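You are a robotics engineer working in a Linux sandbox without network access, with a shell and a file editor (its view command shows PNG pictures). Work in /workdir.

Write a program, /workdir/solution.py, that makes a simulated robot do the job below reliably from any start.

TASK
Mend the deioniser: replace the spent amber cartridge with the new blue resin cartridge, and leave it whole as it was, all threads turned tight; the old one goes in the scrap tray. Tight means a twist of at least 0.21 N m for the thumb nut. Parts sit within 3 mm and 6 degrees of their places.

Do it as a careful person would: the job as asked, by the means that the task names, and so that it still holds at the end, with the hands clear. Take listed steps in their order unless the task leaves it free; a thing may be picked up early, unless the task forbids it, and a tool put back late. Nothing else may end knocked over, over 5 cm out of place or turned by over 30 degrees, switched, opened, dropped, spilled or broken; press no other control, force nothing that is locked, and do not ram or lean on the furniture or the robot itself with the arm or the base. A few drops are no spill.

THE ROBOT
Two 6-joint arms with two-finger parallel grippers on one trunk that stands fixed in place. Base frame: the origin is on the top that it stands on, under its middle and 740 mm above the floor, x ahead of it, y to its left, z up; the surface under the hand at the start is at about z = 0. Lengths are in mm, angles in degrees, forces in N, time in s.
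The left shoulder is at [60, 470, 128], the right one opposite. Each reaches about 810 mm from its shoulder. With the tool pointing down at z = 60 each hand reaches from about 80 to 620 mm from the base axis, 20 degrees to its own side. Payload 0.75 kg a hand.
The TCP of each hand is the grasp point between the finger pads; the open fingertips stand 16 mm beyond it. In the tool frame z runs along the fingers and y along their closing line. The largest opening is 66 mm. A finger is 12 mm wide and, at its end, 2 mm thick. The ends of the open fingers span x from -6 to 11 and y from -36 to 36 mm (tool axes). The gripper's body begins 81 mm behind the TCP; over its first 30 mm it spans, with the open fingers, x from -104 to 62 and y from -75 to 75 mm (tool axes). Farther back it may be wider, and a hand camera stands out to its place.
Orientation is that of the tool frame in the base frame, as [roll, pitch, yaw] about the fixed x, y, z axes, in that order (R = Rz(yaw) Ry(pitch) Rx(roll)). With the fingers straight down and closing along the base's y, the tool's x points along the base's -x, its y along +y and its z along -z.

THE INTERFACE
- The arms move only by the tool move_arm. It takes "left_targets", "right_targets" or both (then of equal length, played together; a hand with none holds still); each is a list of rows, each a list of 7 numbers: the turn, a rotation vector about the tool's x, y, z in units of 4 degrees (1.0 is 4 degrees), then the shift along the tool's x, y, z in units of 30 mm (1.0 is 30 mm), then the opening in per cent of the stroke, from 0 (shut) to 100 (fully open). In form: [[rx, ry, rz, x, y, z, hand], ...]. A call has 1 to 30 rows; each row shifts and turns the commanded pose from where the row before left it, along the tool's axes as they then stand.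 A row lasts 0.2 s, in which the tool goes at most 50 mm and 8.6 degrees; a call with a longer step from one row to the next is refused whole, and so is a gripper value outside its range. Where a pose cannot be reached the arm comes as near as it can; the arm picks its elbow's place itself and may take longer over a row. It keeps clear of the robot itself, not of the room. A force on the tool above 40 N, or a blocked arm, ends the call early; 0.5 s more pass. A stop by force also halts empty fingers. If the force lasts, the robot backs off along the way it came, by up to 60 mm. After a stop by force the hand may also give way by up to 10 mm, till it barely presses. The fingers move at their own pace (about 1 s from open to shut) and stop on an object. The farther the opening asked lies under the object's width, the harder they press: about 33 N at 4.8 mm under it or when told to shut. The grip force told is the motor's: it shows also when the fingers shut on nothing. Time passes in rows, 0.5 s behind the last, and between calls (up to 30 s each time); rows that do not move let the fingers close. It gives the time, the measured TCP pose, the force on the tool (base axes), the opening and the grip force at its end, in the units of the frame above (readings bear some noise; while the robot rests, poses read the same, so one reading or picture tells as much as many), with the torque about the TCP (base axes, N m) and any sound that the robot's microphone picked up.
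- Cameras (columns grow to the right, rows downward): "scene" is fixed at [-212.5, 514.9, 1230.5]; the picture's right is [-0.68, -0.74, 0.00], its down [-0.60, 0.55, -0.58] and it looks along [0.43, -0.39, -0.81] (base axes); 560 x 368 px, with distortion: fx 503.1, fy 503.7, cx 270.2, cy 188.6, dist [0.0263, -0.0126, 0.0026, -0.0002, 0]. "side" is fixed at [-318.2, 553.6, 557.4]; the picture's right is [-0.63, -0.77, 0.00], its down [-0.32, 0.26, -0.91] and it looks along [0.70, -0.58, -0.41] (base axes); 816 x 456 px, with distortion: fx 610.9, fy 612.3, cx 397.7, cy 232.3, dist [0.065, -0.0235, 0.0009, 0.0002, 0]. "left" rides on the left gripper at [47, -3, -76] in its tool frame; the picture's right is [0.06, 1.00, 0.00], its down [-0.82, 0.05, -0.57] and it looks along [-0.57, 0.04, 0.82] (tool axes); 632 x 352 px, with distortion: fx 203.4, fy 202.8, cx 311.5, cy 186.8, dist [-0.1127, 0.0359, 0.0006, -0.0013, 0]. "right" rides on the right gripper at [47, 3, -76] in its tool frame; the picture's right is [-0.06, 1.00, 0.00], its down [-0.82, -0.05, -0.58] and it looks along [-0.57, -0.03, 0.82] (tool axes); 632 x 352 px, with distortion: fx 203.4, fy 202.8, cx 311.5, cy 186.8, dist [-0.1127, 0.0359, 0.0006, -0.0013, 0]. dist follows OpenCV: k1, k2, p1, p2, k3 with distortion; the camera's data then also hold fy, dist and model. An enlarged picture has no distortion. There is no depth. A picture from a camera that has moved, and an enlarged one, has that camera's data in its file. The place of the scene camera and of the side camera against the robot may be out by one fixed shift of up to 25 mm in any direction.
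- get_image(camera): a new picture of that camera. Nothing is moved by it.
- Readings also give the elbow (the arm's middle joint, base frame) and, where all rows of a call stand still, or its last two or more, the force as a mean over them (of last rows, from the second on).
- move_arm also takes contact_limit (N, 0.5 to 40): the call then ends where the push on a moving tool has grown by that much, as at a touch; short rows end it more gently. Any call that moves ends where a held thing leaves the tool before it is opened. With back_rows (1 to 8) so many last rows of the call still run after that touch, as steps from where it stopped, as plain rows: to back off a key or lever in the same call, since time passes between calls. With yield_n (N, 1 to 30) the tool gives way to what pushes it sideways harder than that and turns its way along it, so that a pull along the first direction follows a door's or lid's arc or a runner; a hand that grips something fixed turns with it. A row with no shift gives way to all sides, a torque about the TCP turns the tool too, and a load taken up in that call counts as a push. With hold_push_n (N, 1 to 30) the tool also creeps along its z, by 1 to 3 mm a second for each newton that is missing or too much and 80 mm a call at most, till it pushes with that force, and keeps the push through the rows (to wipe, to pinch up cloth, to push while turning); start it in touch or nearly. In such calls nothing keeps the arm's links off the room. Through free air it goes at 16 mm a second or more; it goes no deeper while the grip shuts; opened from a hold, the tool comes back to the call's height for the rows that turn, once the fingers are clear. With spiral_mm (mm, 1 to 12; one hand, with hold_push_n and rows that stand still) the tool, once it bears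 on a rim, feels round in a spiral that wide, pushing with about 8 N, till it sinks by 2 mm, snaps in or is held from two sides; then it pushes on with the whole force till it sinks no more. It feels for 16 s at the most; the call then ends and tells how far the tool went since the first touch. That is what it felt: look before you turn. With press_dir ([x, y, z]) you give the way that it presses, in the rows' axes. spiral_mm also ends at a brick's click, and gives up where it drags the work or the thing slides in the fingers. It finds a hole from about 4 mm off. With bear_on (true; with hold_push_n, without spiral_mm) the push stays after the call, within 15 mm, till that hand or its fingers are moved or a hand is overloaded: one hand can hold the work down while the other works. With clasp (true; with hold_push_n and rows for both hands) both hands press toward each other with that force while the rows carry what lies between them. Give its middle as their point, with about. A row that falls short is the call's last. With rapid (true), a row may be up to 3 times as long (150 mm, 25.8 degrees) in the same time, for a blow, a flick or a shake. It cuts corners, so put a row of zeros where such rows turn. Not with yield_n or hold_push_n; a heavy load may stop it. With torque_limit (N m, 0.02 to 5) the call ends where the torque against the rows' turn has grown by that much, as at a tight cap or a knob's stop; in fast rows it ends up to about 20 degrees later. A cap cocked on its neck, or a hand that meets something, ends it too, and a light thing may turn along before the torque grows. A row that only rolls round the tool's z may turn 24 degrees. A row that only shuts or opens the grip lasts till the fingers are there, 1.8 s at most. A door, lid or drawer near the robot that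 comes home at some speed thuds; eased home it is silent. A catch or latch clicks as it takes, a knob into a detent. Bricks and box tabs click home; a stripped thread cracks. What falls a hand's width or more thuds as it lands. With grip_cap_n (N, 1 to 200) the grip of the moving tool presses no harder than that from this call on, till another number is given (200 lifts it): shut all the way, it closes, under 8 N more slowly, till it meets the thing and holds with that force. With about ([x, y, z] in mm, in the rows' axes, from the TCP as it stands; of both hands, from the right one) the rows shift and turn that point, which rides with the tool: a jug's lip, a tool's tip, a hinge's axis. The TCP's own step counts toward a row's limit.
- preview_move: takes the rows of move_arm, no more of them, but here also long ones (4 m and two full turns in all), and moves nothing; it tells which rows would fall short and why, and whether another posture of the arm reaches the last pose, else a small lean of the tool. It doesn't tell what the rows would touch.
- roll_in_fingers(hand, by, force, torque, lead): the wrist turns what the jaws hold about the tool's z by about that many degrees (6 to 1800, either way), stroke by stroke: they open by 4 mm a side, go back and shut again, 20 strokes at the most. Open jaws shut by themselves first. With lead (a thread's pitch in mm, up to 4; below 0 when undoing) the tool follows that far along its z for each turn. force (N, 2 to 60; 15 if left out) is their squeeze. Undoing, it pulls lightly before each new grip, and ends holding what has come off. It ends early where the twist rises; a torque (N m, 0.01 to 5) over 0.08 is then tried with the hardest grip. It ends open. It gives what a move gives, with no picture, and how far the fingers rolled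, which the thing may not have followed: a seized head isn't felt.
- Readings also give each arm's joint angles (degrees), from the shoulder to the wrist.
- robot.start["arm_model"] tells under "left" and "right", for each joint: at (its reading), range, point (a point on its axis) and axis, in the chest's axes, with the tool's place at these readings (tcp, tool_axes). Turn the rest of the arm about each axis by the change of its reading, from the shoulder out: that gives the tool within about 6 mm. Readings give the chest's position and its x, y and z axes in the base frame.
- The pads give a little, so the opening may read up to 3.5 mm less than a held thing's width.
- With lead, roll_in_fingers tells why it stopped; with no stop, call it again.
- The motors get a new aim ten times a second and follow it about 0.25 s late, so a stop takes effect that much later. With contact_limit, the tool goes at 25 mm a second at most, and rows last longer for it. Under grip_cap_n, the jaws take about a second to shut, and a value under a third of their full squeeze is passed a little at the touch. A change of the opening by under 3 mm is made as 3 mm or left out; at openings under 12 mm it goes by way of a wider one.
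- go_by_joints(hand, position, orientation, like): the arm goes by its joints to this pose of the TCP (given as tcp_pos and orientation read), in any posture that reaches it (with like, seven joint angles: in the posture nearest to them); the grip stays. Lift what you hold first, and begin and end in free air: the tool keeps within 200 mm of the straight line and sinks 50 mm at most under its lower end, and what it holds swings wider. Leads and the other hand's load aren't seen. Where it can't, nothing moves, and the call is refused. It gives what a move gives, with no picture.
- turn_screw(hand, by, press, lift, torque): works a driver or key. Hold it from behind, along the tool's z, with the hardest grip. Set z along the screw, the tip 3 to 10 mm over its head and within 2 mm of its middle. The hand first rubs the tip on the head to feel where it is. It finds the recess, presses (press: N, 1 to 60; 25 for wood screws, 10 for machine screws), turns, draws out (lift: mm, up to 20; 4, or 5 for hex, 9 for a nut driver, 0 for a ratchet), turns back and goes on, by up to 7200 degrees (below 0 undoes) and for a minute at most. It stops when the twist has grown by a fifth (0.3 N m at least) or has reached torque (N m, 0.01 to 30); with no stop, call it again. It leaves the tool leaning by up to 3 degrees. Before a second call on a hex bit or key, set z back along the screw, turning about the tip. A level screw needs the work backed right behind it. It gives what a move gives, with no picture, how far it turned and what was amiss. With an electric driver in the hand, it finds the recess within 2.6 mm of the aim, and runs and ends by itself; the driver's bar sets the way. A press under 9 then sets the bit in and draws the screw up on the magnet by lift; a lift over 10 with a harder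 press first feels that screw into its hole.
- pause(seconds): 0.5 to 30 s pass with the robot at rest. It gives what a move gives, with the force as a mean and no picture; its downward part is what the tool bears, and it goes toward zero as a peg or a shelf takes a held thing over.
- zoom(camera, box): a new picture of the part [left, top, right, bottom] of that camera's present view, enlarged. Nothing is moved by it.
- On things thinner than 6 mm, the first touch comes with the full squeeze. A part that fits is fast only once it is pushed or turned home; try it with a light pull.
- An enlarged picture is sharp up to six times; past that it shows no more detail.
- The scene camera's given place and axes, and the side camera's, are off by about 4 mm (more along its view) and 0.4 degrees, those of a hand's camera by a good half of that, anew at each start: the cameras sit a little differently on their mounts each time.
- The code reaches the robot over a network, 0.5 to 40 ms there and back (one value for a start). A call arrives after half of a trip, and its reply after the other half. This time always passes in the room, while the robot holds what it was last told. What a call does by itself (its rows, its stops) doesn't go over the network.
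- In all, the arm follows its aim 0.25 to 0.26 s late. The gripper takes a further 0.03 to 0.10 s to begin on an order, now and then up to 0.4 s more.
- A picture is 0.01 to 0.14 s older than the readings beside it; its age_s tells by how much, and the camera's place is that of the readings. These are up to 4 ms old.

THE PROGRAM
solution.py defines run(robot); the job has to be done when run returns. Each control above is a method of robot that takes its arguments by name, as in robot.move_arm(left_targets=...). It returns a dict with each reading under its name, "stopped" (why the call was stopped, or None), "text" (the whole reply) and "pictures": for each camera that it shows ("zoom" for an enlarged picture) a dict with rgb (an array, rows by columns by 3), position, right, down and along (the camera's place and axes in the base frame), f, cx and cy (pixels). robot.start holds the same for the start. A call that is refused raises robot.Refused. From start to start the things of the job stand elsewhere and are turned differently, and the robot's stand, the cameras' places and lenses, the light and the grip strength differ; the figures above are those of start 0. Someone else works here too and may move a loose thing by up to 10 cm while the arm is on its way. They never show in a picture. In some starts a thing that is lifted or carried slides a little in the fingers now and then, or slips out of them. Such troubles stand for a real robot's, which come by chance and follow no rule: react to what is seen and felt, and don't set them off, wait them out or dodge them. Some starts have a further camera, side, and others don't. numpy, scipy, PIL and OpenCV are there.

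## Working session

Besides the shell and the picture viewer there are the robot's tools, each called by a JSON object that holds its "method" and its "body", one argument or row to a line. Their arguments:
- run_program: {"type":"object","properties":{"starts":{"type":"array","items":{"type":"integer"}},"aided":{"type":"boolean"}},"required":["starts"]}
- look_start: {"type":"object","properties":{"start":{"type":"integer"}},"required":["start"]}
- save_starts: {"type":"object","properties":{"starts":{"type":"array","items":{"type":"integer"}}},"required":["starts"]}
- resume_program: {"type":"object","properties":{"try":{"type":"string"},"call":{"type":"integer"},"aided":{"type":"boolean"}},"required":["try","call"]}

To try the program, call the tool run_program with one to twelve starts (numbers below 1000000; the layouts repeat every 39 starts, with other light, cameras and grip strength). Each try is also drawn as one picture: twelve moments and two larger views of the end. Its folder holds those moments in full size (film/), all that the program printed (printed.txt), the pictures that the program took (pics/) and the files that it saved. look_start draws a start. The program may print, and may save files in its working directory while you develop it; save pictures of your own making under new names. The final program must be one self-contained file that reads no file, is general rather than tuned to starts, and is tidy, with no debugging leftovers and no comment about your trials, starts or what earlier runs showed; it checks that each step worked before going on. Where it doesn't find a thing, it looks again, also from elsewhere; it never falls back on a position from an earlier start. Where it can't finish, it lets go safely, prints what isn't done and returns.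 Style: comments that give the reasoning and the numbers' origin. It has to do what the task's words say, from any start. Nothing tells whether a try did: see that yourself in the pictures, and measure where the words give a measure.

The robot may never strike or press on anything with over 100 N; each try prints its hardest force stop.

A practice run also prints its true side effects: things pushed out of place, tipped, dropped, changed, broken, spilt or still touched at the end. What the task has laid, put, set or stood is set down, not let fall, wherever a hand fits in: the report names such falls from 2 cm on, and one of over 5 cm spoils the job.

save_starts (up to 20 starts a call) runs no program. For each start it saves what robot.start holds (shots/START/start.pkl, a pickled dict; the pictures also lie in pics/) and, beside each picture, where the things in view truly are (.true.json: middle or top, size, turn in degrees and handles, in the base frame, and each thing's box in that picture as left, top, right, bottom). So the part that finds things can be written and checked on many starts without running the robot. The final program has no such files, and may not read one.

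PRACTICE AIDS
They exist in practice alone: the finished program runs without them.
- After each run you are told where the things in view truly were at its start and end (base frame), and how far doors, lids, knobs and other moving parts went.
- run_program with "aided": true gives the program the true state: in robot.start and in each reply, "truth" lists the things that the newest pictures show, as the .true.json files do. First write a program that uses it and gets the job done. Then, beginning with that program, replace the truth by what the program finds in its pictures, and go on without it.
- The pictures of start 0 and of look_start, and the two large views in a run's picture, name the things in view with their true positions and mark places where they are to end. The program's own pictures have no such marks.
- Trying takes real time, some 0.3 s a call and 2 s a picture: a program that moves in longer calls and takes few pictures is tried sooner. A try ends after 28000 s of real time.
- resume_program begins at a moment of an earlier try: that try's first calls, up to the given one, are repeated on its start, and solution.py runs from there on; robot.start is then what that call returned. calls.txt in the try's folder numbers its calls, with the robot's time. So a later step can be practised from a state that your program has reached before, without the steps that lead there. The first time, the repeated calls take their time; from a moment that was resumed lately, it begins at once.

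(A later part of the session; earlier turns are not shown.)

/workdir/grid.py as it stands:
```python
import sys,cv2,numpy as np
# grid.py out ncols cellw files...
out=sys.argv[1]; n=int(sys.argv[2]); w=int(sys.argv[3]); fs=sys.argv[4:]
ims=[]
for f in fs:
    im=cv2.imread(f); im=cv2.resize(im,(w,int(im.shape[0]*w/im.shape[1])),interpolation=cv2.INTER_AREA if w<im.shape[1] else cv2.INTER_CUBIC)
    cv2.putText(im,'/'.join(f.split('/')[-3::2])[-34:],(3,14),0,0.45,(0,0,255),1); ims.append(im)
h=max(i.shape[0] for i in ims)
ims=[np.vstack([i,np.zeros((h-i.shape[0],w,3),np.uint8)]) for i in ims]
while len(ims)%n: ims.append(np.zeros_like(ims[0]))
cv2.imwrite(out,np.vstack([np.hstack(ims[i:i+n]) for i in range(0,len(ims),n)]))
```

```bash
cd /workdir/runs/028_start0; cut -c1-130 log.txt | grep -v 'hold '
```

```text
[251] == STEP 6 put_on seal
[252]  travel [275.3 214.9 144.4] roll -39 r 333 err [-3.4 -3.  -1.8 -0.2  0.8  0. ]
[255]    sight [-0.1 -0.1  0.3 -0.  -0.   0. ] sc 0.83/846
[255]    ex seal [-0.   0.2  0.  -0.  -0.   0. ] sc 0.74/124
[258]    settle True 2 [-0.5 -0.3  0.8] [-0.3 -0.3 -0.1]
[260]    plunge 6.9 of 7.5 n2 Fz 2.1 z 111.7
[262]    grip 0 18 w 27.0 15.7 dev [  3.5   1.9 111.8]
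[265]    ex seal [ 0.1  0.2  1.7 -1.2  0.  -0. ] sc 0.66/116
[266]  travel [443.8  82.6 117.8] roll -44 r 545 err [ 0.4  1.8 -5.   0.4  0.1 -0.2]
[268]    ex seal [-0.1  0.4  0.1  0.1 -0.   0. ] sc 0.72/174
[268]    ex blue [-0.5  5.7 -0.1 -0.   0.  -0. ] sc 0.71/90
[272]    settle True 3 [-0.3  0.1  0.3] [-0.1 -0.2  1.7]
[278]    plunge 9.2 of 11.6 n6 Fz 8.1 z 97.1
[282]    plunge 1.0 of 13.5 n3 Fz 8.6 z 96.3
[287]    ex blue [ 1.2  1.2  0.2 -0.2 -0.   0. ] sc 0.57/289
[287] == STEP 7 scrap
[288]  travel [275.3 216.5 139.6] roll -39 r 332 err [-0.8 -3.   5.8 -0.4 -0.3 -0.4]
[291]    sight [ 0.3 -0.1  0.2  0.   0.  -0.1] sc 0.81/748
[291]    ex amber [ 0.2  0.   0.1  0.  -0.   0. ] sc 0.92/346
[294]    settle True 2 [-0.2 -0.6 -0.1] [ 0.1 -0.   0.1]
[296]    plunge 25.3 of 24.4 n2 Fz 1.2 z 89.4
[298]    grip 0 25 w 38.8 22.5 dev [-0.1 -0.5 89.6]
[301]    ex amber [ 0.2  0.2  0.2 -0.4  0.1  0. ] sc 0.84/256
[302]  travel [299.4 -42.1 111.3] roll -36 r 565 err [-1.6 -1.3 -2.9 -0.4  0.2 -0.3]
[304]    ex tray [ 1.6  1.1  0.6  0.  -0.1  1.2] sc 0.56/174
[305]  travel [300.6 -41.8 111.9] roll -35 r 565 err [-1.   1.6  0.3  0.4  0.4  0.2]
[306]    ex amber [-0.2  0.1  0.   0.1  0.1  0. ] sc 0.83/263
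[313]    plunge 9.7 of 15.5 n6 Fz 8.1 z 71.6
[316] == STEP 8 put_on blue
[317]  travel [444.6 103.8 117.5] roll -46 r 530 err [-0.4 -0.7 -1.7  0.1  0.4 -0.4]
[320]    ex blue [ 0.   0.3  0.  -0.2 -0.1  0. ] sc 0.58/310
[323]    settle True 2 [-0.4  0.2  0.9] [-0.2  0.  -0.1]
[324]    plunge 25.6 of 23.4 n1 Fz -1.3 z 65.9
[326]    grip 0 25 w 38.6 22.6 dev [ 69.5 192.7  67. ]
[329]    ex blue [ 0.3  0.7  0.4 -0.3  0.1  0. ] sc 0.59/230
[330]  travel [275.3 215.5 114.5] roll -39 r 333 err [ 0.9 -1.7  4.2 -0.2 -0.2 -0.2]
[332]    ex blue [ 0.   0.5  0.6 -0.1 -0.1  0. ] sc 0.82/408
[332]    sight [-0.2 -0.4 -0.2  0.  -0.1 -0. ] sc 0.74/330
[347]    settle False 14 [-0.6 -0.7  0.3] [-0.6  0.3 -1.5]
[347]    settle True 0 [-0.6 -0.7  0.3] [-0.6  0.3 -1.5]
[351]    plunge 10.9 of 11.6 n4 Fz 0.5 z 91.5
[354]    plunge 2.3 of 7.7 n3 Fz 11.3 z 89.2
[359]    sight [ 0.1  0.1 -0.1 -0.  -0.   0. ] sc 0.79/952
[359]    ex blue [0.6 0.5 0.1 0.1 0.  0. ] sc 0.95/334
[359] == STEP 9 put_on head
[360]  travel [382.4 456.4  63.2] roll -42 r 322 err [-1.3  2.  -2.8  0.5  0.3  0.1]
[363]    ex head [ 0.2 -0.1  0.3 -0.  -0.  -0.1] sc 0.81/125
[366]    settle True 2 [-1.2  0.4 -0.7] [0.2 0.6 0.2]
[368]    plunge 18.6 of 18.1 n2 Fz 1.9 z 20.7
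[370]    grip 0 40 w 41.6 32.2 dev [-257.5   47.6   20.5]
[374]    ex head [-0.  -0.   0.1 -0.   0.  -0. ] sc 0.94/113
[375]  travel [327.2 200.9 170.9] roll -59 r 379 err [-2.  -3.7  3.6 -0.8  0.1 -0.4]
[377]    ex head [-0.   0.4 -0.4 -0.2  0.  -0. ] sc 0.87/98
[377]    sight [ 0.2 -0.4  0.1 -0.  -0.   0. ] sc 0.80/348
[380]    settle True 2 [-0.  -0.1 -0.7] [-0.1  0.2 -0. ]
[385]    plunge 13.4 of 12.6 n5 Fz -1.0 z 146.8
[389]    plunge 3.8 of 7.4 n3 Fz 10.1 z 117.2
[394]    sight [ 0.2 -0.1  0.1 -0.   0.  -0. ] sc 0.85/235
[394]    ex head [ 0.  -0.3  0.1 -0.   0.  -0. ] sc 1.00/149
[394] == STEP 10 put_on sleeve 1
[395]  travel [139.8 101.   56.5] roll -86 r 377 err [-1.3 -0.1 -0.3  0.   0.4 -0.4]
[398]    ex sleeve 1 [-0.3 -1.4  0.1  0.   0.   0. ] sc 0.78/135
[400]    settle True 1 [-0.4 -0.5  0.8] [-0.5 -0.2 -0.2]
[402]    plunge 10.4 of 11.0 n2 Fz 1.2 z 20.3
[404]    grip 0 15 w 18.8 12.7 dev [ 148.8 -101.1   20.4]
[407]    ex sleeve 1 [-0.6  0.   0.8  0.1 -0.4 -0. ] sc 0.87/108
[408]  travel [293.5 302.8 170.3] roll -83 r 287 err [ 2.5  5.   1.1  0.7 -0.4  0.3]
[410]    ex sleeve 1 [ 0.5  0.8  0.9  0.5 -0.3 -0. ] sc 0.78/136
[410]    sight [ 0.2 -0.1 -0.1 -0.  -0.   0. ] sc 0.91/220
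[417]    settle True 6 [0.2 0.  0.3] [ 0.2 -0.1  0.4]
[421]    plunge 11.5 of 11.6 n4 Fz -0.4 z 146.4
[425]    plunge 5.2 of 7.9 n3 Fz 8.4 z 131.0
[430]    sight [-0.4 -0.1  0.1 -0.   0.  -0. ] sc 0.84/456
[430]    ex sleeve 1 [-0.4 -0.2  0.1  0.  -0.  -0. ] sc 0.93/134
[430] == STEP 11 put_on sleeve 2
[431]  travel [417.1 303.1  56.7] roll 25 r 394 err [-1.4  0.2 -2.3  0.4  0.2  0.3]
[434]    ex sleeve 2 [ 0.1 -2.2  0.2  0.  -0.   0. ] sc 0.60/104
[438]    settle True 3 [-0.6  0.6  0.2] [-0.1  0.2 -0. ]
[440]    plunge 12.6 of 11.6 n2 Fz 0.3 z 19.0
[442]    grip 0 15 w 19.2 12.3 dev [-116.1  115.3   19.1]
[445]    ex sleeve 2 [-0.3  0.1  0.1 -0.   0.1  0. ] sc 0.58/76
[446]  travel [263.2 114.  169.3] roll 30 r 409 err [ 0.3 -1.2  2.6 -0.9  0.1 -0.2]
[448]    ex sleeve 2 [-0.4  0.3  1.3  0.5  0.9  0. ] sc 0.70/124
[448]    sight [ 0.2 -0.3  0.3  0.   0.1 -0. ] sc 0.81/239
[452]    settle True 3 [-0.2 -0.  -0.6] [ 0.2 -0.2  0.4]
[458]    plunge 13.2 of 12.5 n6 Fz 1.9 z 144.5
[464]    plunge 5.6 of 8.9 n5 Fz 10.7 z 130.5
[469]    sight [0.3 0.3 0.2 0.  0.  0.1] sc 0.88/505
[469]    ex sleeve 2 [ 0.2  0.6  0.  -0.   0.   0. ] sc 0.95/146
[469] == STEP 12 start_nut nut 1
[470]  travel [ 71.9 149.3  66.7] roll 27 r 320 err [-1.8 -0.7  0.5 -0.4  0.1 -0.2]
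[473]    ex nut 1 [-1.6  0.9 -0.5 -0.  -0.  -0. ] sc 0.86/192
[476]    settle True 2 [-0.3  0.3  0.2] [0.2 0.  0.2]
[478]    plunge 18.9 of 16.8 n2 Fz -0.3 z 22.2
[480]    grip 0 20 w 28.4 19.9 dev [ 118.4 -181.3   22.3]
[483]    ex nut 1 [ 0.7 -1.3 -1.8 -0.1 -0.   0. ] sc 0.95/117
[485]  travel [297.3 326.7 171.4] roll 136 r 277 err [-0.7  3.3 -0.5  1.1 -0.   0.4]
[487]    ex nut 1 [ 0.2  1.2 -0.6  0.8  0.3 -0. ] sc 0.99/178
[487]    sight [-0.  -0.3 -0.1 -0.   0.   0. ] sc 0.94/255
[491]    settle True 3 [-0.3  0.2  0.2] [-0.2 -0.  -0.6]
[495]    plunge 7.6 of 10.1 n4 Fz 9.8 z 153.0
```

```bash
cd /workdir/runs/028_start0; grep 'hold ' log.txt | cut -c1-100; python ../../grid.py ../../v/g.png 1 1264 f0268_exblue* f0287* f0359_exblue*
```

```text
[265]   hold seal [ 4.2  0.1 18. ] [ 0.9 -0. ]
[268]   hold seal [ 4.6  0.  17.9] [ 0.9 -0. ]
[301]   hold amber [ 4.7  0.1 67.1] [-4.  -0.2]
[306]   hold amber [ 4.8 -0.1 67.1] [-4.1 -0.1]
[329]   hold blue [ 2.4  0.2 66.5] [ 0.6 -0.1]
[332]   hold blue [ 2.8  0.3 65.9] [ 0.7 -0.2]
[374]   hold head [ 4.2 -0.  20.2] [-0.6  0.7]
[377]   hold head [ 4.6 -0.1 20.6] [-0.5  0.7]
[407]   hold sleeve 1 [ 2.3 -0.2 20.2] [-0.4 -0.2]
[410]   hold sleeve 1 [ 3.2 -0.1 19.3] [-1.  -0.2]
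[445]   hold sleeve 2 [ 2.5  0.1 19.4] [0.2 0.6]
[448]   hold sleeve 2 [ 3.1  0.2 18.1] [-0.8  0.6]
[483]   hold nut 1 [ 0.3 -0.  21.4] [-0.2 -0.1]
[487]   hold nut 1 [-1.  -0.5 22. ] [ 0.7 -0.2]
```

View /workdir/v/g.png

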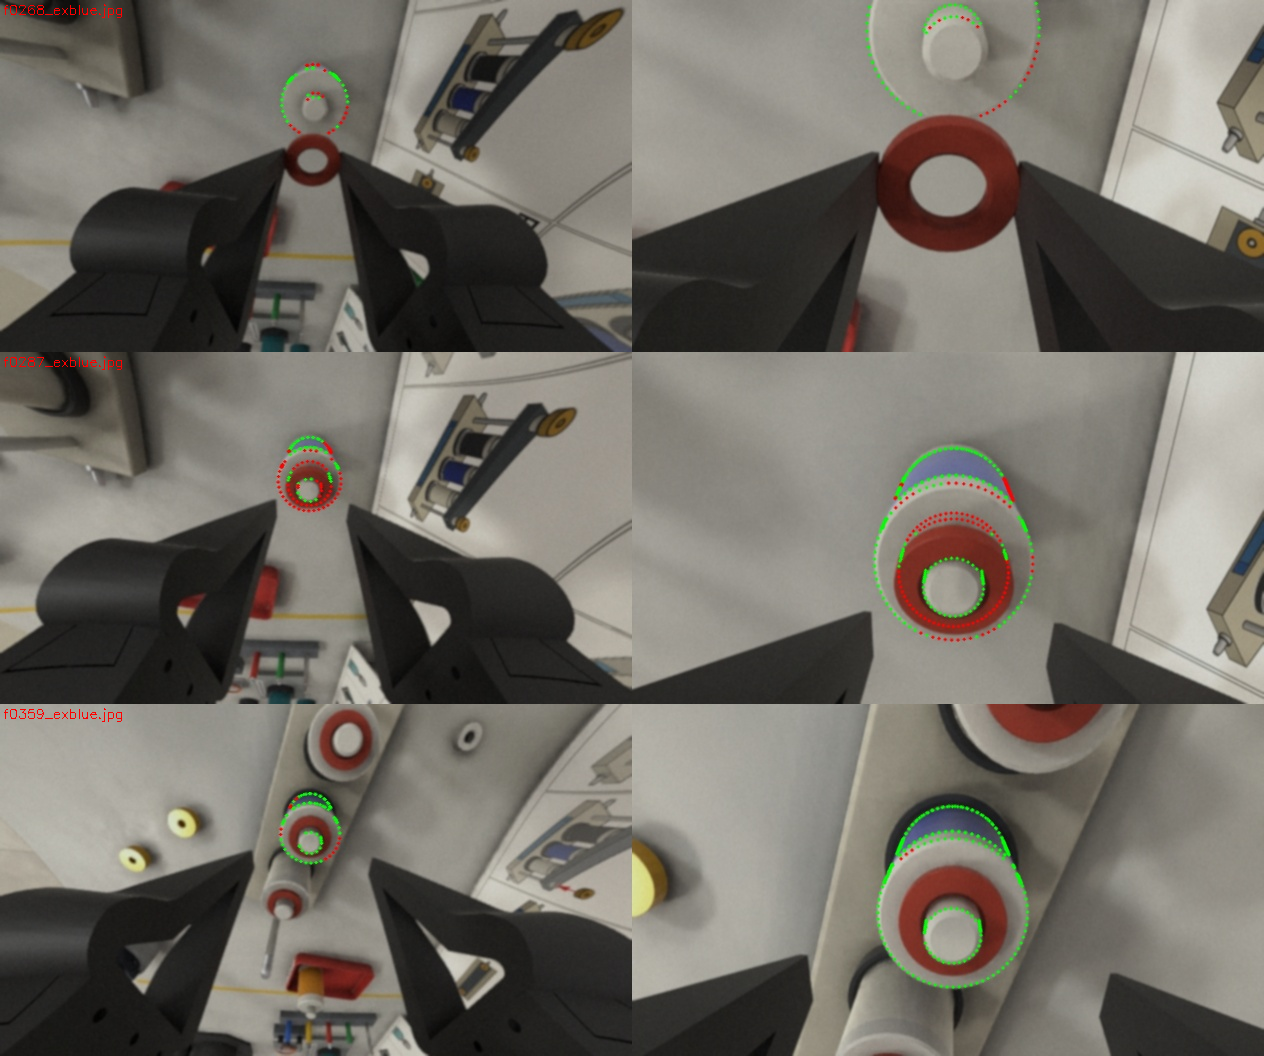

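```bash
cd /workdir && ls && wc -l src/*.py dev/h.py && cat src/a_geom.py src/b_vis.py
```

```text
build.py
dev
grid.py
ls_starts.py
mont.py
pics
runs
shots
solution.py
src
start0
v
  160 src/a_geom.py
  217 src/b_vis.py
   73 src/b_wfind.py
  312 src/c_arm.py
  195 src/d_bench.py
  318 src/e_job.py
   77 dev/h.py
 1352 total
"""Mend the deioniser: swap the spent amber cartridge for the blue one.

The left arm does the whole job. It takes off the thumb nuts, the sleeves and the head and sets them
on free table, moves the seal from the amber cartridge to the blue one (which comes without), stands
the amber one in the scrap tray and the blue one in the cup, and builds the rest up again.

Every place comes from the hand camera: known shapes are fitted to the edges in its pictures. The same
fits calibrate the arm, whose readings are some degrees off. Units are mm, N and N m; angles are in
radians inside, and in degrees where a name or a comment says so. Poses are 4 x 4 matrices.
"""
import itertools
import re

import cv2
import numpy as np
from numpy.linalg import inv, norm, solve
from scipy.spatial.transform import Rotation


class Trouble(Exception):
    """A step cannot be done."""


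class Slipped(Trouble):
    """The part is no longer between the fingers."""


# ---------------------------------------------------------------- poses

def rotation(vector):
    return cv2.Rodrigues(np.array(vector, float))[0]


def rotvec(R):
    return Rotation.from_matrix(R).as_rotvec()


def frame(R=np.eye(3), p=(0, 0, 0)):
    T = np.eye(4)
    T[:3, :3], T[:3, 3] = R, p
    return T


def at(x, y, z=0, yaw=0):
    """An upright pose; yaw in degrees."""
    return frame(rotation([0, 0, np.radians(yaw)]), [x, y, z])


def pitch(degrees):
    return frame(rotation([0, np.radians(degrees), 0]))


def hand_pose(p, yaw, lean=0):
    """Fingers down at p, the camera looking towards yaw; lean swings the fingertips that way (degrees)."""
    return at(*p, yaw) @ pitch(180 - lean)


def heading(T):
    """The yaw of an upright pose or a hand pose, in degrees."""
    return np.degrees(np.arctan2(-T[0, 1], T[1, 1]))


def wrap(degrees):
    return (degrees + 180) % 360 - 180


def apply(T, points):
    return np.asarray(points, float) @ T[:3, :3].T + T[:3, 3]


def unit(v):
    return v / np.maximum(norm(v, axis=-1, keepdims=True), 1e-9)


def gap(A, B):
    """Shift and turn that take B to A, in base axes."""
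    return np.r_[A[:3, 3] - B[:3, 3], rotvec(A[:3, :3] @ B[:3, :3].T)]


def nudge(T, step):
    return frame(rotation(step[3:]) @ T[:3, :3], T[:3, 3] + step[:3])


def raised(T, dz):
    return at(0, 0, dz) @ T


def twist(step, centre):
    """The motion that turns by step[3:] about centre and shifts by step[:3]."""
    R = rotation(step[3:])
    return frame(R, centre - R @ centre + step[:3])


# ---------------------------------------------------------------- the parts

# Colours are multiples of the table's grey, which takes out the light and the camera's colour cast.
TABLE, BRASS, SLATE, BEIGE, BLACK, WHITE, STEEL, AMBER, BLUE, RED, HOLE = np.array([
    (1, 1, 1), (.95, .68, .18), (.48, .51, .56), (1.1, 1.08, .98), (.27, .27, .27), (1.25, 1.25, 1.25),
    (.85, .85, .87), (1.3, .75, .2), (.35, .45, 1.15), (.85, .22, .18), (.2, .2, .2)])


def can(radius, z0, z1, colour, x=0):
    return 'can', np.array([x, 0, (z0 + z1) / 2]), np.array([radius, radius, (z1 - z0) / 2]), colour


def box(length, width, z0, z1, colour, x=0):
    return 'box', np.array([x, 0, (z0 + z1) / 2]), np.array([length / 2, width / 2, (z1 - z0) / 2]), colour


def cartridge(colour):
    return [can(20, 0, 11, WHITE), can(19.95, 11, 59.4, colour), can(20, 59.4, 69.5, WHITE),
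            can(6.95, 69.5, 83.2, WHITE)]


# Outlines as the cameras see them, measured by triangulation; z = 0 is each part's underside.
SHAPES = {
    'base': [box(239.2, 83.9, 1, 22, BEIGE)] + [can(3.9, 22, 133.5, STEEL, x) for x in (-100, 100)]
            + [can(24.15, 22, 32.1, BLACK, x) for x in (-58, 0, 58)],
    'carbon': cartridge(BLACK), 'fine': cartridge(WHITE), 'amber': cartridge(AMBER), 'blue': cartridge(BLUE),
    'seal': [can(13.4, 0, 5, RED), can(7.7, 4.9, 5.02, HOLE)],
    'head': [box(229.6, 41.6, .4, 16, SLATE)],
    'sleeve': [can(9.8, 0, 9.8, STEEL), can(5.4, 9.7, 9.82, HOLE)],
    'nut': [can(8.5, 0, 5.3, BRASS), can(14.95, 5.3, 16, BRASS), can(4.2, 15.9, 16.02, HOLE)],
    'tray': [box(88, 138, 1, 23, RED)],
}
# Where each part belongs in the frame of the base: x runs from the carbon to the fine filter cartridge.
HOME = {
    'base': at(0, 0), 'carbon': at(-58, 0, 22), 'fine': at(58, 0, 22), 'amber': at(0, 0, 22), 'blue': at(0, 0, 22),
    'seal 1': at(-58, 0, 92), 'seal': at(0, 0, 92), 'seal 2': at(58, 0, 92), 'head': at(0, 0, 97),
    'sleeve 1': at(-100, 0, 113), 'sleeve 2': at(100, 0, 113), 'nut 1': at(-100, 0, 123), 'nut 2': at(100, 0, 123),
}
SEAL_ON_CARTRIDGE = [can(13.4, 69.5, 75, RED)]
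ROD_TOP, CUP_TOP, SPIGOT_TOP, SHOULDER_OF_CARTRIDGE = 134, 32, 84, 70


def kind(name):
    return name.split()[0]


def shape(name):
    return SHAPES[kind(name)]


def height(name):
    return max(centre[2] + half[2] for _, centre, half, _ in shape(name))


def distance(points, parts):
    """How far each point is from the nearest of parts, a list of (solids, pose); below 0 inside."""
    nearest = np.full(points.shape[:-1], np.inf)
    for solids, T in parts:
        local = apply(inv(T), points)
        for form, centre, half, _ in solids:
            d = abs(local - centre) - half
            if form == 'can':
                d = np.stack([norm((local - centre)[..., :2], axis=-1) - half[0], d[..., 2]], -1)
            nearest = np.minimum(nearest, norm(np.maximum(d, 0), axis=-1) + np.minimum(d.max(-1), 0))
    return nearest


# ---------------------------------------------------------------- seeing

# Brightness, red against green, yellow against blue.
OPPONENT = np.array([[.33, .33, .33], [1, -1, 0], [.5, .5, -1]])
# One finger as two convex pieces, in tool axes, y counted from its pad: (x, z, (y, y)).
FINGER = [np.array([(x, y, z) for x, z, ys in piece for y in ys], float) for piece in (
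    [(8.6, 17.1, (0, 2)), (-1.2, 17.1, (0, 2)), (19, -36, (5, 26)), (19, -55, (6, 26)), (-27, -53, (6.5, 24))],
    [(19, -36, (6, 24)), (27, -42, (6, 25)), (30, -62, (6, 26)), (-27, -53, (6.5, 24)), (-30, -70, (7, 24)),
     (19, -72, (6, 24))])]
# The outline of a fingertip against the table, from its outer flank round to its inner one.
FINGERTIP = np.array([(15, 16.3, -15), (8.6, 1.9, 17.1), (8, -.07, 17.1), (-1.15, -.14, 17.05), (-12.6, 3.06, -14.4)])


class View:
    """A picture with its camera."""

    def __init__(self, picture, grey=None):
        rgb = np.asarray(picture['rgb'], float)
        self.size = np.array(rgb.shape[1::-1])
        axes = np.c_[picture['right'], picture['down'], picture['along']]
        self.pose = frame(Rotation.from_matrix(axes).as_matrix(), picture['position'])
        self.f = np.array([picture['f'], picture.get('fy', picture['f'])])
        self.centre = np.array([picture['cx'], picture['cy']])
        self.lens = np.array(picture.get('dist', [0] * 5), float)
        if grey is None:  # most of what is bright and has no colour is table
            pixels = rgb.reshape(-1, 3)[::7]
            level = pixels.mean(1)
            plain = (np.ptp(pixels, axis=1) < .25 * level) & (level > np.percentile(level, 55))
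            grey = np.median(pixels[plain] if plain.any() else pixels, 0)
        self.grey, self.zoom = grey, 1
        self.image = cv2.GaussianBlur((rgb / grey @ OPPONENT.T).astype(np.float32), (0, 0), .7)
        self.free = np.ones(rgb.shape[:2], np.uint8)

    def project(self, points):
        c = apply(inv(self.pose), points)
        x, y = (np.clip(c[..., i] / np.maximum(c[..., 2], 1e-3), -2.5, 2.5) for i in (0, 1))
        k1, k2, p1, p2, k3 = self.lens
        r = x * x + y * y
        g = 1 + r * (k1 + r * (k2 + r * k3))
        bent = np.stack([x * g + 2 * p1 * x * y + p2 * (r + 2 * x * x), y * g + p1 * (r + 2 * y * y) + 2 * p2 * x * y], -1)
        return bent * self.f + self.centre

    def hide_fingers(self, width):
        """Mask the fingers; the pose must be that in the tool frame."""
        for side, piece in itertools.product((-1, 1), FINGER):
            P = (piece + [0, width / 2, 0]) * [1, side, 1]
            P = np.concatenate([P[:, None] * t + P * (1 - t) for t in (.15, .3, .5)]).reshape(-1, 3)  # the lens bends edges
            cv2.fillConvexPoly(self.free, cv2.convexHull(np.round(self.project(P)).astype(np.int32)), 0)
        side = 2 * int(.012 * self.f[0]) + 3  # about 1 mm more at the fingertips
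        self.free = cv2.erode(self.free, np.ones((side, side), np.uint8))

    def sample(self, uv):
        uv = uv.astype(np.float32)
        return cv2.remap(self.image, uv[..., 0], uv[..., 1], cv2.INTER_LINEAR, borderMode=cv2.BORDER_REPLICATE)

    def sees(self, uv, border=3):
        inside = ((uv > border) & (uv < self.size - 1 - border)).all(-1)
        uv = np.clip(uv, 0, self.size - 1).astype(int)
        return inside & (self.free[uv[..., 1], uv[..., 0]] > 0)


def cast(parts, eye, points):
    """Range and colour of what a ray from eye towards each point meets first."""
    rays = unit(points - eye)
    nearest, colours = np.full(len(points), np.inf), np.tile(TABLE, (len(points), 1))
    for solids, T in parts:
        origin, d = apply(inv(T), eye), rays @ T[:3, :3]
        d = np.where(abs(d) < 1e-9, 1e-9, d)
        for form, centre, half, colour in solids:
            o = origin - centre
            near, far = np.sort([(-half - o) / d, (half - o) / d], 0)
            if form == 'can':
                a, b = (d[:, :2] ** 2).sum(1), d[:, :2] @ o[:2]
                square = b * b - a * (o[:2] @ o[:2] - half[0] ** 2)
                root = np.sqrt(np.maximum(square, 0))
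                wall, leave = (-b - root) / a, np.where(square > 0, (-b + root) / a, -1)
            else:
                wall, leave = near[:, :2].max(1), far[:, :2].min(1)
            t = np.maximum(wall, near[:, 2])
            hit = (t < np.minimum(leave, far[:, 2])) & (t > 0) & (t < nearest)
            nearest[hit] = t[hit]
            colours[hit] = colour * np.where(wall[hit] > near[hit, 2], .8, 1)[:, None]  # walls get less light
    return nearest, colours


def outline(solid, eye, step):
    """Points on a solid's edges and silhouette, and the edge's direction at each."""
    form, centre, half, _ = solid
    points, ways, lines = [], [], []
    if form == 'can':
        a = np.linspace(0, 2 * np.pi, int(np.clip(2 * np.pi * half[0] / step, 12, 72)), endpoint=False)
        for z in (-1, 1):
            points.append(half * np.c_[np.cos(a), np.sin(a), 0 * a + z])
            ways.append(np.c_[-np.sin(a), np.cos(a), 0 * a])
        o = eye - centre
        if norm(o[:2]) > 1.05 * half[0]:
            for a in np.arctan2(o[1], o[0]) + np.array([-1, 1]) * np.arccos(half[0] / norm(o[:2])):
                lines.append([half * [np.cos(a), np.sin(a), z] for z in (-1, 1)])
    else:
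        for k, a, b in itertools.product(range(3), (-1, 1), (-1, 1)):
            lines.append([half * np.roll([end, a, b], k) for end in (-1, 1)])
    for a, b in lines:
        n = int(min(norm(b - a) / step, 60))
        points.append(a + (b - a) * (np.arange(n)[:, None] + .5) / max(n, 1))
        ways.append(np.tile(unit(b - a), (n, 1)))
    return np.concatenate(points) + centre, np.concatenate(ways)


def part_edges(view, parts, others):
    """The edges of parts that the view should show: points, ways along and across, and the step in colour.

    The last array marks edges that the light may turn either way: weak ones, and those of metal and of holes.
    """
    eye = view.pose[:3, 3]
    P, along, either = [], [], []
    for solids, T in parts:
        local = apply(inv(T), eye)
        for solid in solids:
            points, ways = outline(solid, local, 5 * norm(local - solid[1]) / view.f[0])  # every 5 px
            P.append(apply(T, points))
            along.append(ways @ T[:3, :3].T)
            either.append([any(solid[3] is colour for colour in (BRASS, STEEL, HOLE))] * len(points))
    P, along, either = map(np.concatenate, (P, along, either))
    keep = view.sees(view.project(P)) & ((P - eye) @ view.pose[:3, 2] > 15)
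    P, along, either = P[keep], along[keep], either[keep]
    reach, across = norm(P - eye, axis=1), unit(np.cross(along, P - eye))
    wide = 2.5 * reach[:, None] / view.f[0]  # an edge with another within 2.5 px is too blurred to use
    ranges, colours = cast(parts + others, eye, np.concatenate([P + o * across for o in (-wide, -.2, .2, wide)]))
    ranges, colours = ranges.reshape(4, -1), colours.reshape(4, -1, 3) @ OPPONENT.T
    before, step, behind = np.diff(colours, axis=0)
    size = norm(step, axis=1)
    keep = (ranges[1:3].max(0) > reach - 1) & (size > .09) & (norm(before, axis=1) + norm(behind, axis=1) < size / 2)
    return P[keep], along[keep], across[keep], step[keep], (either | (size < .45))[keep]


def finger_edges(view, motion):
    """The same for the two fingertips, which are dark against the table."""
    P, along, inner = [], [], []
    for side in (-1, 1):
        corners = (FINGERTIP + [0, view.width / 2, 0]) * [1, side, 1]
        for a, b, t in ((1, 0, np.linspace(.05, .9, 20)), (2, 3, np.linspace(.2, .8, 6)), (3, 4, np.linspace(.05, .95, 20))):
            P.append(corners[a] + np.outer(t, corners[b] - corners[a]))
            along.append(np.tile(unit(corners[b] - corners[a]), (len(t), 1)))
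            inner.append(np.tile([2, side * (view.width / 2 + 4), 2], (len(t), 1)))
    P, inner = apply(motion, np.concatenate(P)), apply(motion, np.concatenate(inner))
    along = np.concatenate(along) @ motion[:3, :3].T
    across = unit(np.cross(along, P - view.pose[:3, 3]))
    across *= np.sign(((P - inner) * across).sum(1))[:, None]
    keep = view.sees(view.project(P))
    return P[keep], along[keep], across[keep], np.tile([.6, 0, 0], (keep.sum(), 1)), np.zeros(keep.sum(), bool)


def match(view, P, along, across, step, either, reach):
    """Search up to reach px across each edge for its step in colour: normals, offsets and weights."""
    uv = view.project(P)
    tangent = unit(view.project(P + .1 * along) - uv)
    normal = tangent[:, ::-1] * [1, -1]
    normal *= np.sign(((view.project(P + .1 * across) - uv) * normal).sum(1))[:, None]
    offsets = np.arange(-reach - 2, reach + 3.)
    line = uv[:, None] + offsets[:, None] * normal[:, None]
    colours = sum(view.sample(line + k * tangent[:, None]) for k in (-1.5, 0, 1.5)) / 3
    change = (colours[:, 2:] - colours[:, :-2]) / 2 * view.sees(line[:, 1:-1], 1)[..., None]
    slope = np.where(either[:, None], norm(change, axis=2), np.einsum('ijk,ik->ij', change, unit(step)))
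    size, middle = np.where(either, .3, norm(step, axis=1)), slope[:, 1:-1]
    peaks = (middle >= slope[:, :-2]) & (middle > slope[:, 2:])
    merit = np.minimum(middle / (.02 + .1 * size[:, None]), 1.3) * peaks * np.exp(-.7 * (offsets[2:-2] / reach) ** 2)
    best = merit.argmax(1)
    a, b, c = (slope[np.arange(len(P)), best + k] for k in range(3))
    found = (merit.max(1) > 0) & (b > .008 + .035 * size)  # well above the grain
    offset = offsets[best + 2] + .5 * (a - c) / np.minimum(a - 2 * b + c, -1e-6)
    return normal, np.where(found, offset, 0), found * np.clip(b / .07, 0, 1)


class Fit:
    """The small motion about centre that lays edges(view, motion) on the pictures.

    prior is that motion's covariance beforehand, cov afterwards; score is the share of the edge points
    that the pictures bear out. The search narrows from pass to pass and drops what does not agree.
    Reaches and offsets are in pixels of the picture as it is before any enlarging.
    """

    def __init__(self, views, edges, centre, prior, reaches):
        self.step, self.cov, self.score, self.count = np.zeros(6), prior, 0, 0
        self.motion, stiffness = np.eye(4), inv(prior)
        for reach in reaches:
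            rows = []
            for view in views:
                P, *rest = edges(view, self.motion)
                if len(P):
                    normal, offset, weight = match(view, P, *rest, round(reach * view.zoom))
                    G = np.stack([((view.project(P + .05 * e) - view.project(P)) * normal).sum(1) / .05 for e in np.eye(3)], 1)
                    rows.append(np.c_[np.c_[G, np.cross(P - apply(self.motion, centre), G), offset] / view.zoom, weight])
            if not rows:
                self.score = self.count = 0
                return
            rows = np.concatenate(rows)
            J, offset, weight, d = rows[:, :6], rows[:, 6], rows[:, 7], np.zeros(6)
            for scale in np.geomspace(reach, max(.6, reach / 4), 5):
                w = weight / (1 + ((offset - J @ d) / scale) ** 2) ** 2 / (1.4 + scale) ** 2
                H = J.T @ (J * w[:, None]) + stiffness
                d = solve(H, J.T @ (w * offset) - stiffness @ self.step)
            self.step = np.r_[self.step[:3] + d[:3], rotvec(rotation(d[3:]) @ rotation(self.step[3:]))]
            agree = (weight > 0) & (abs(offset - J @ d) < 1.1)
            self.motion, self.cov, self.score, self.count = twist(self.step, centre), inv(H), agree.mean(), agree.sum()


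def fit_parts(views, parts, others, centre, prior, reaches):
    return Fit(views, lambda view, motion: part_edges(view, [(solids, motion @ T) for solids, T in parts], others),
               centre, prior, reaches)


def spread(shift, degrees, T=np.eye(4)):
    """Covariance of a small motion, from standard deviations along and about the axes of T."""
    B = np.kron(np.eye(2), T[:3, :3]) * np.r_[shift, np.radians(degrees)]
    return B @ B.T
```

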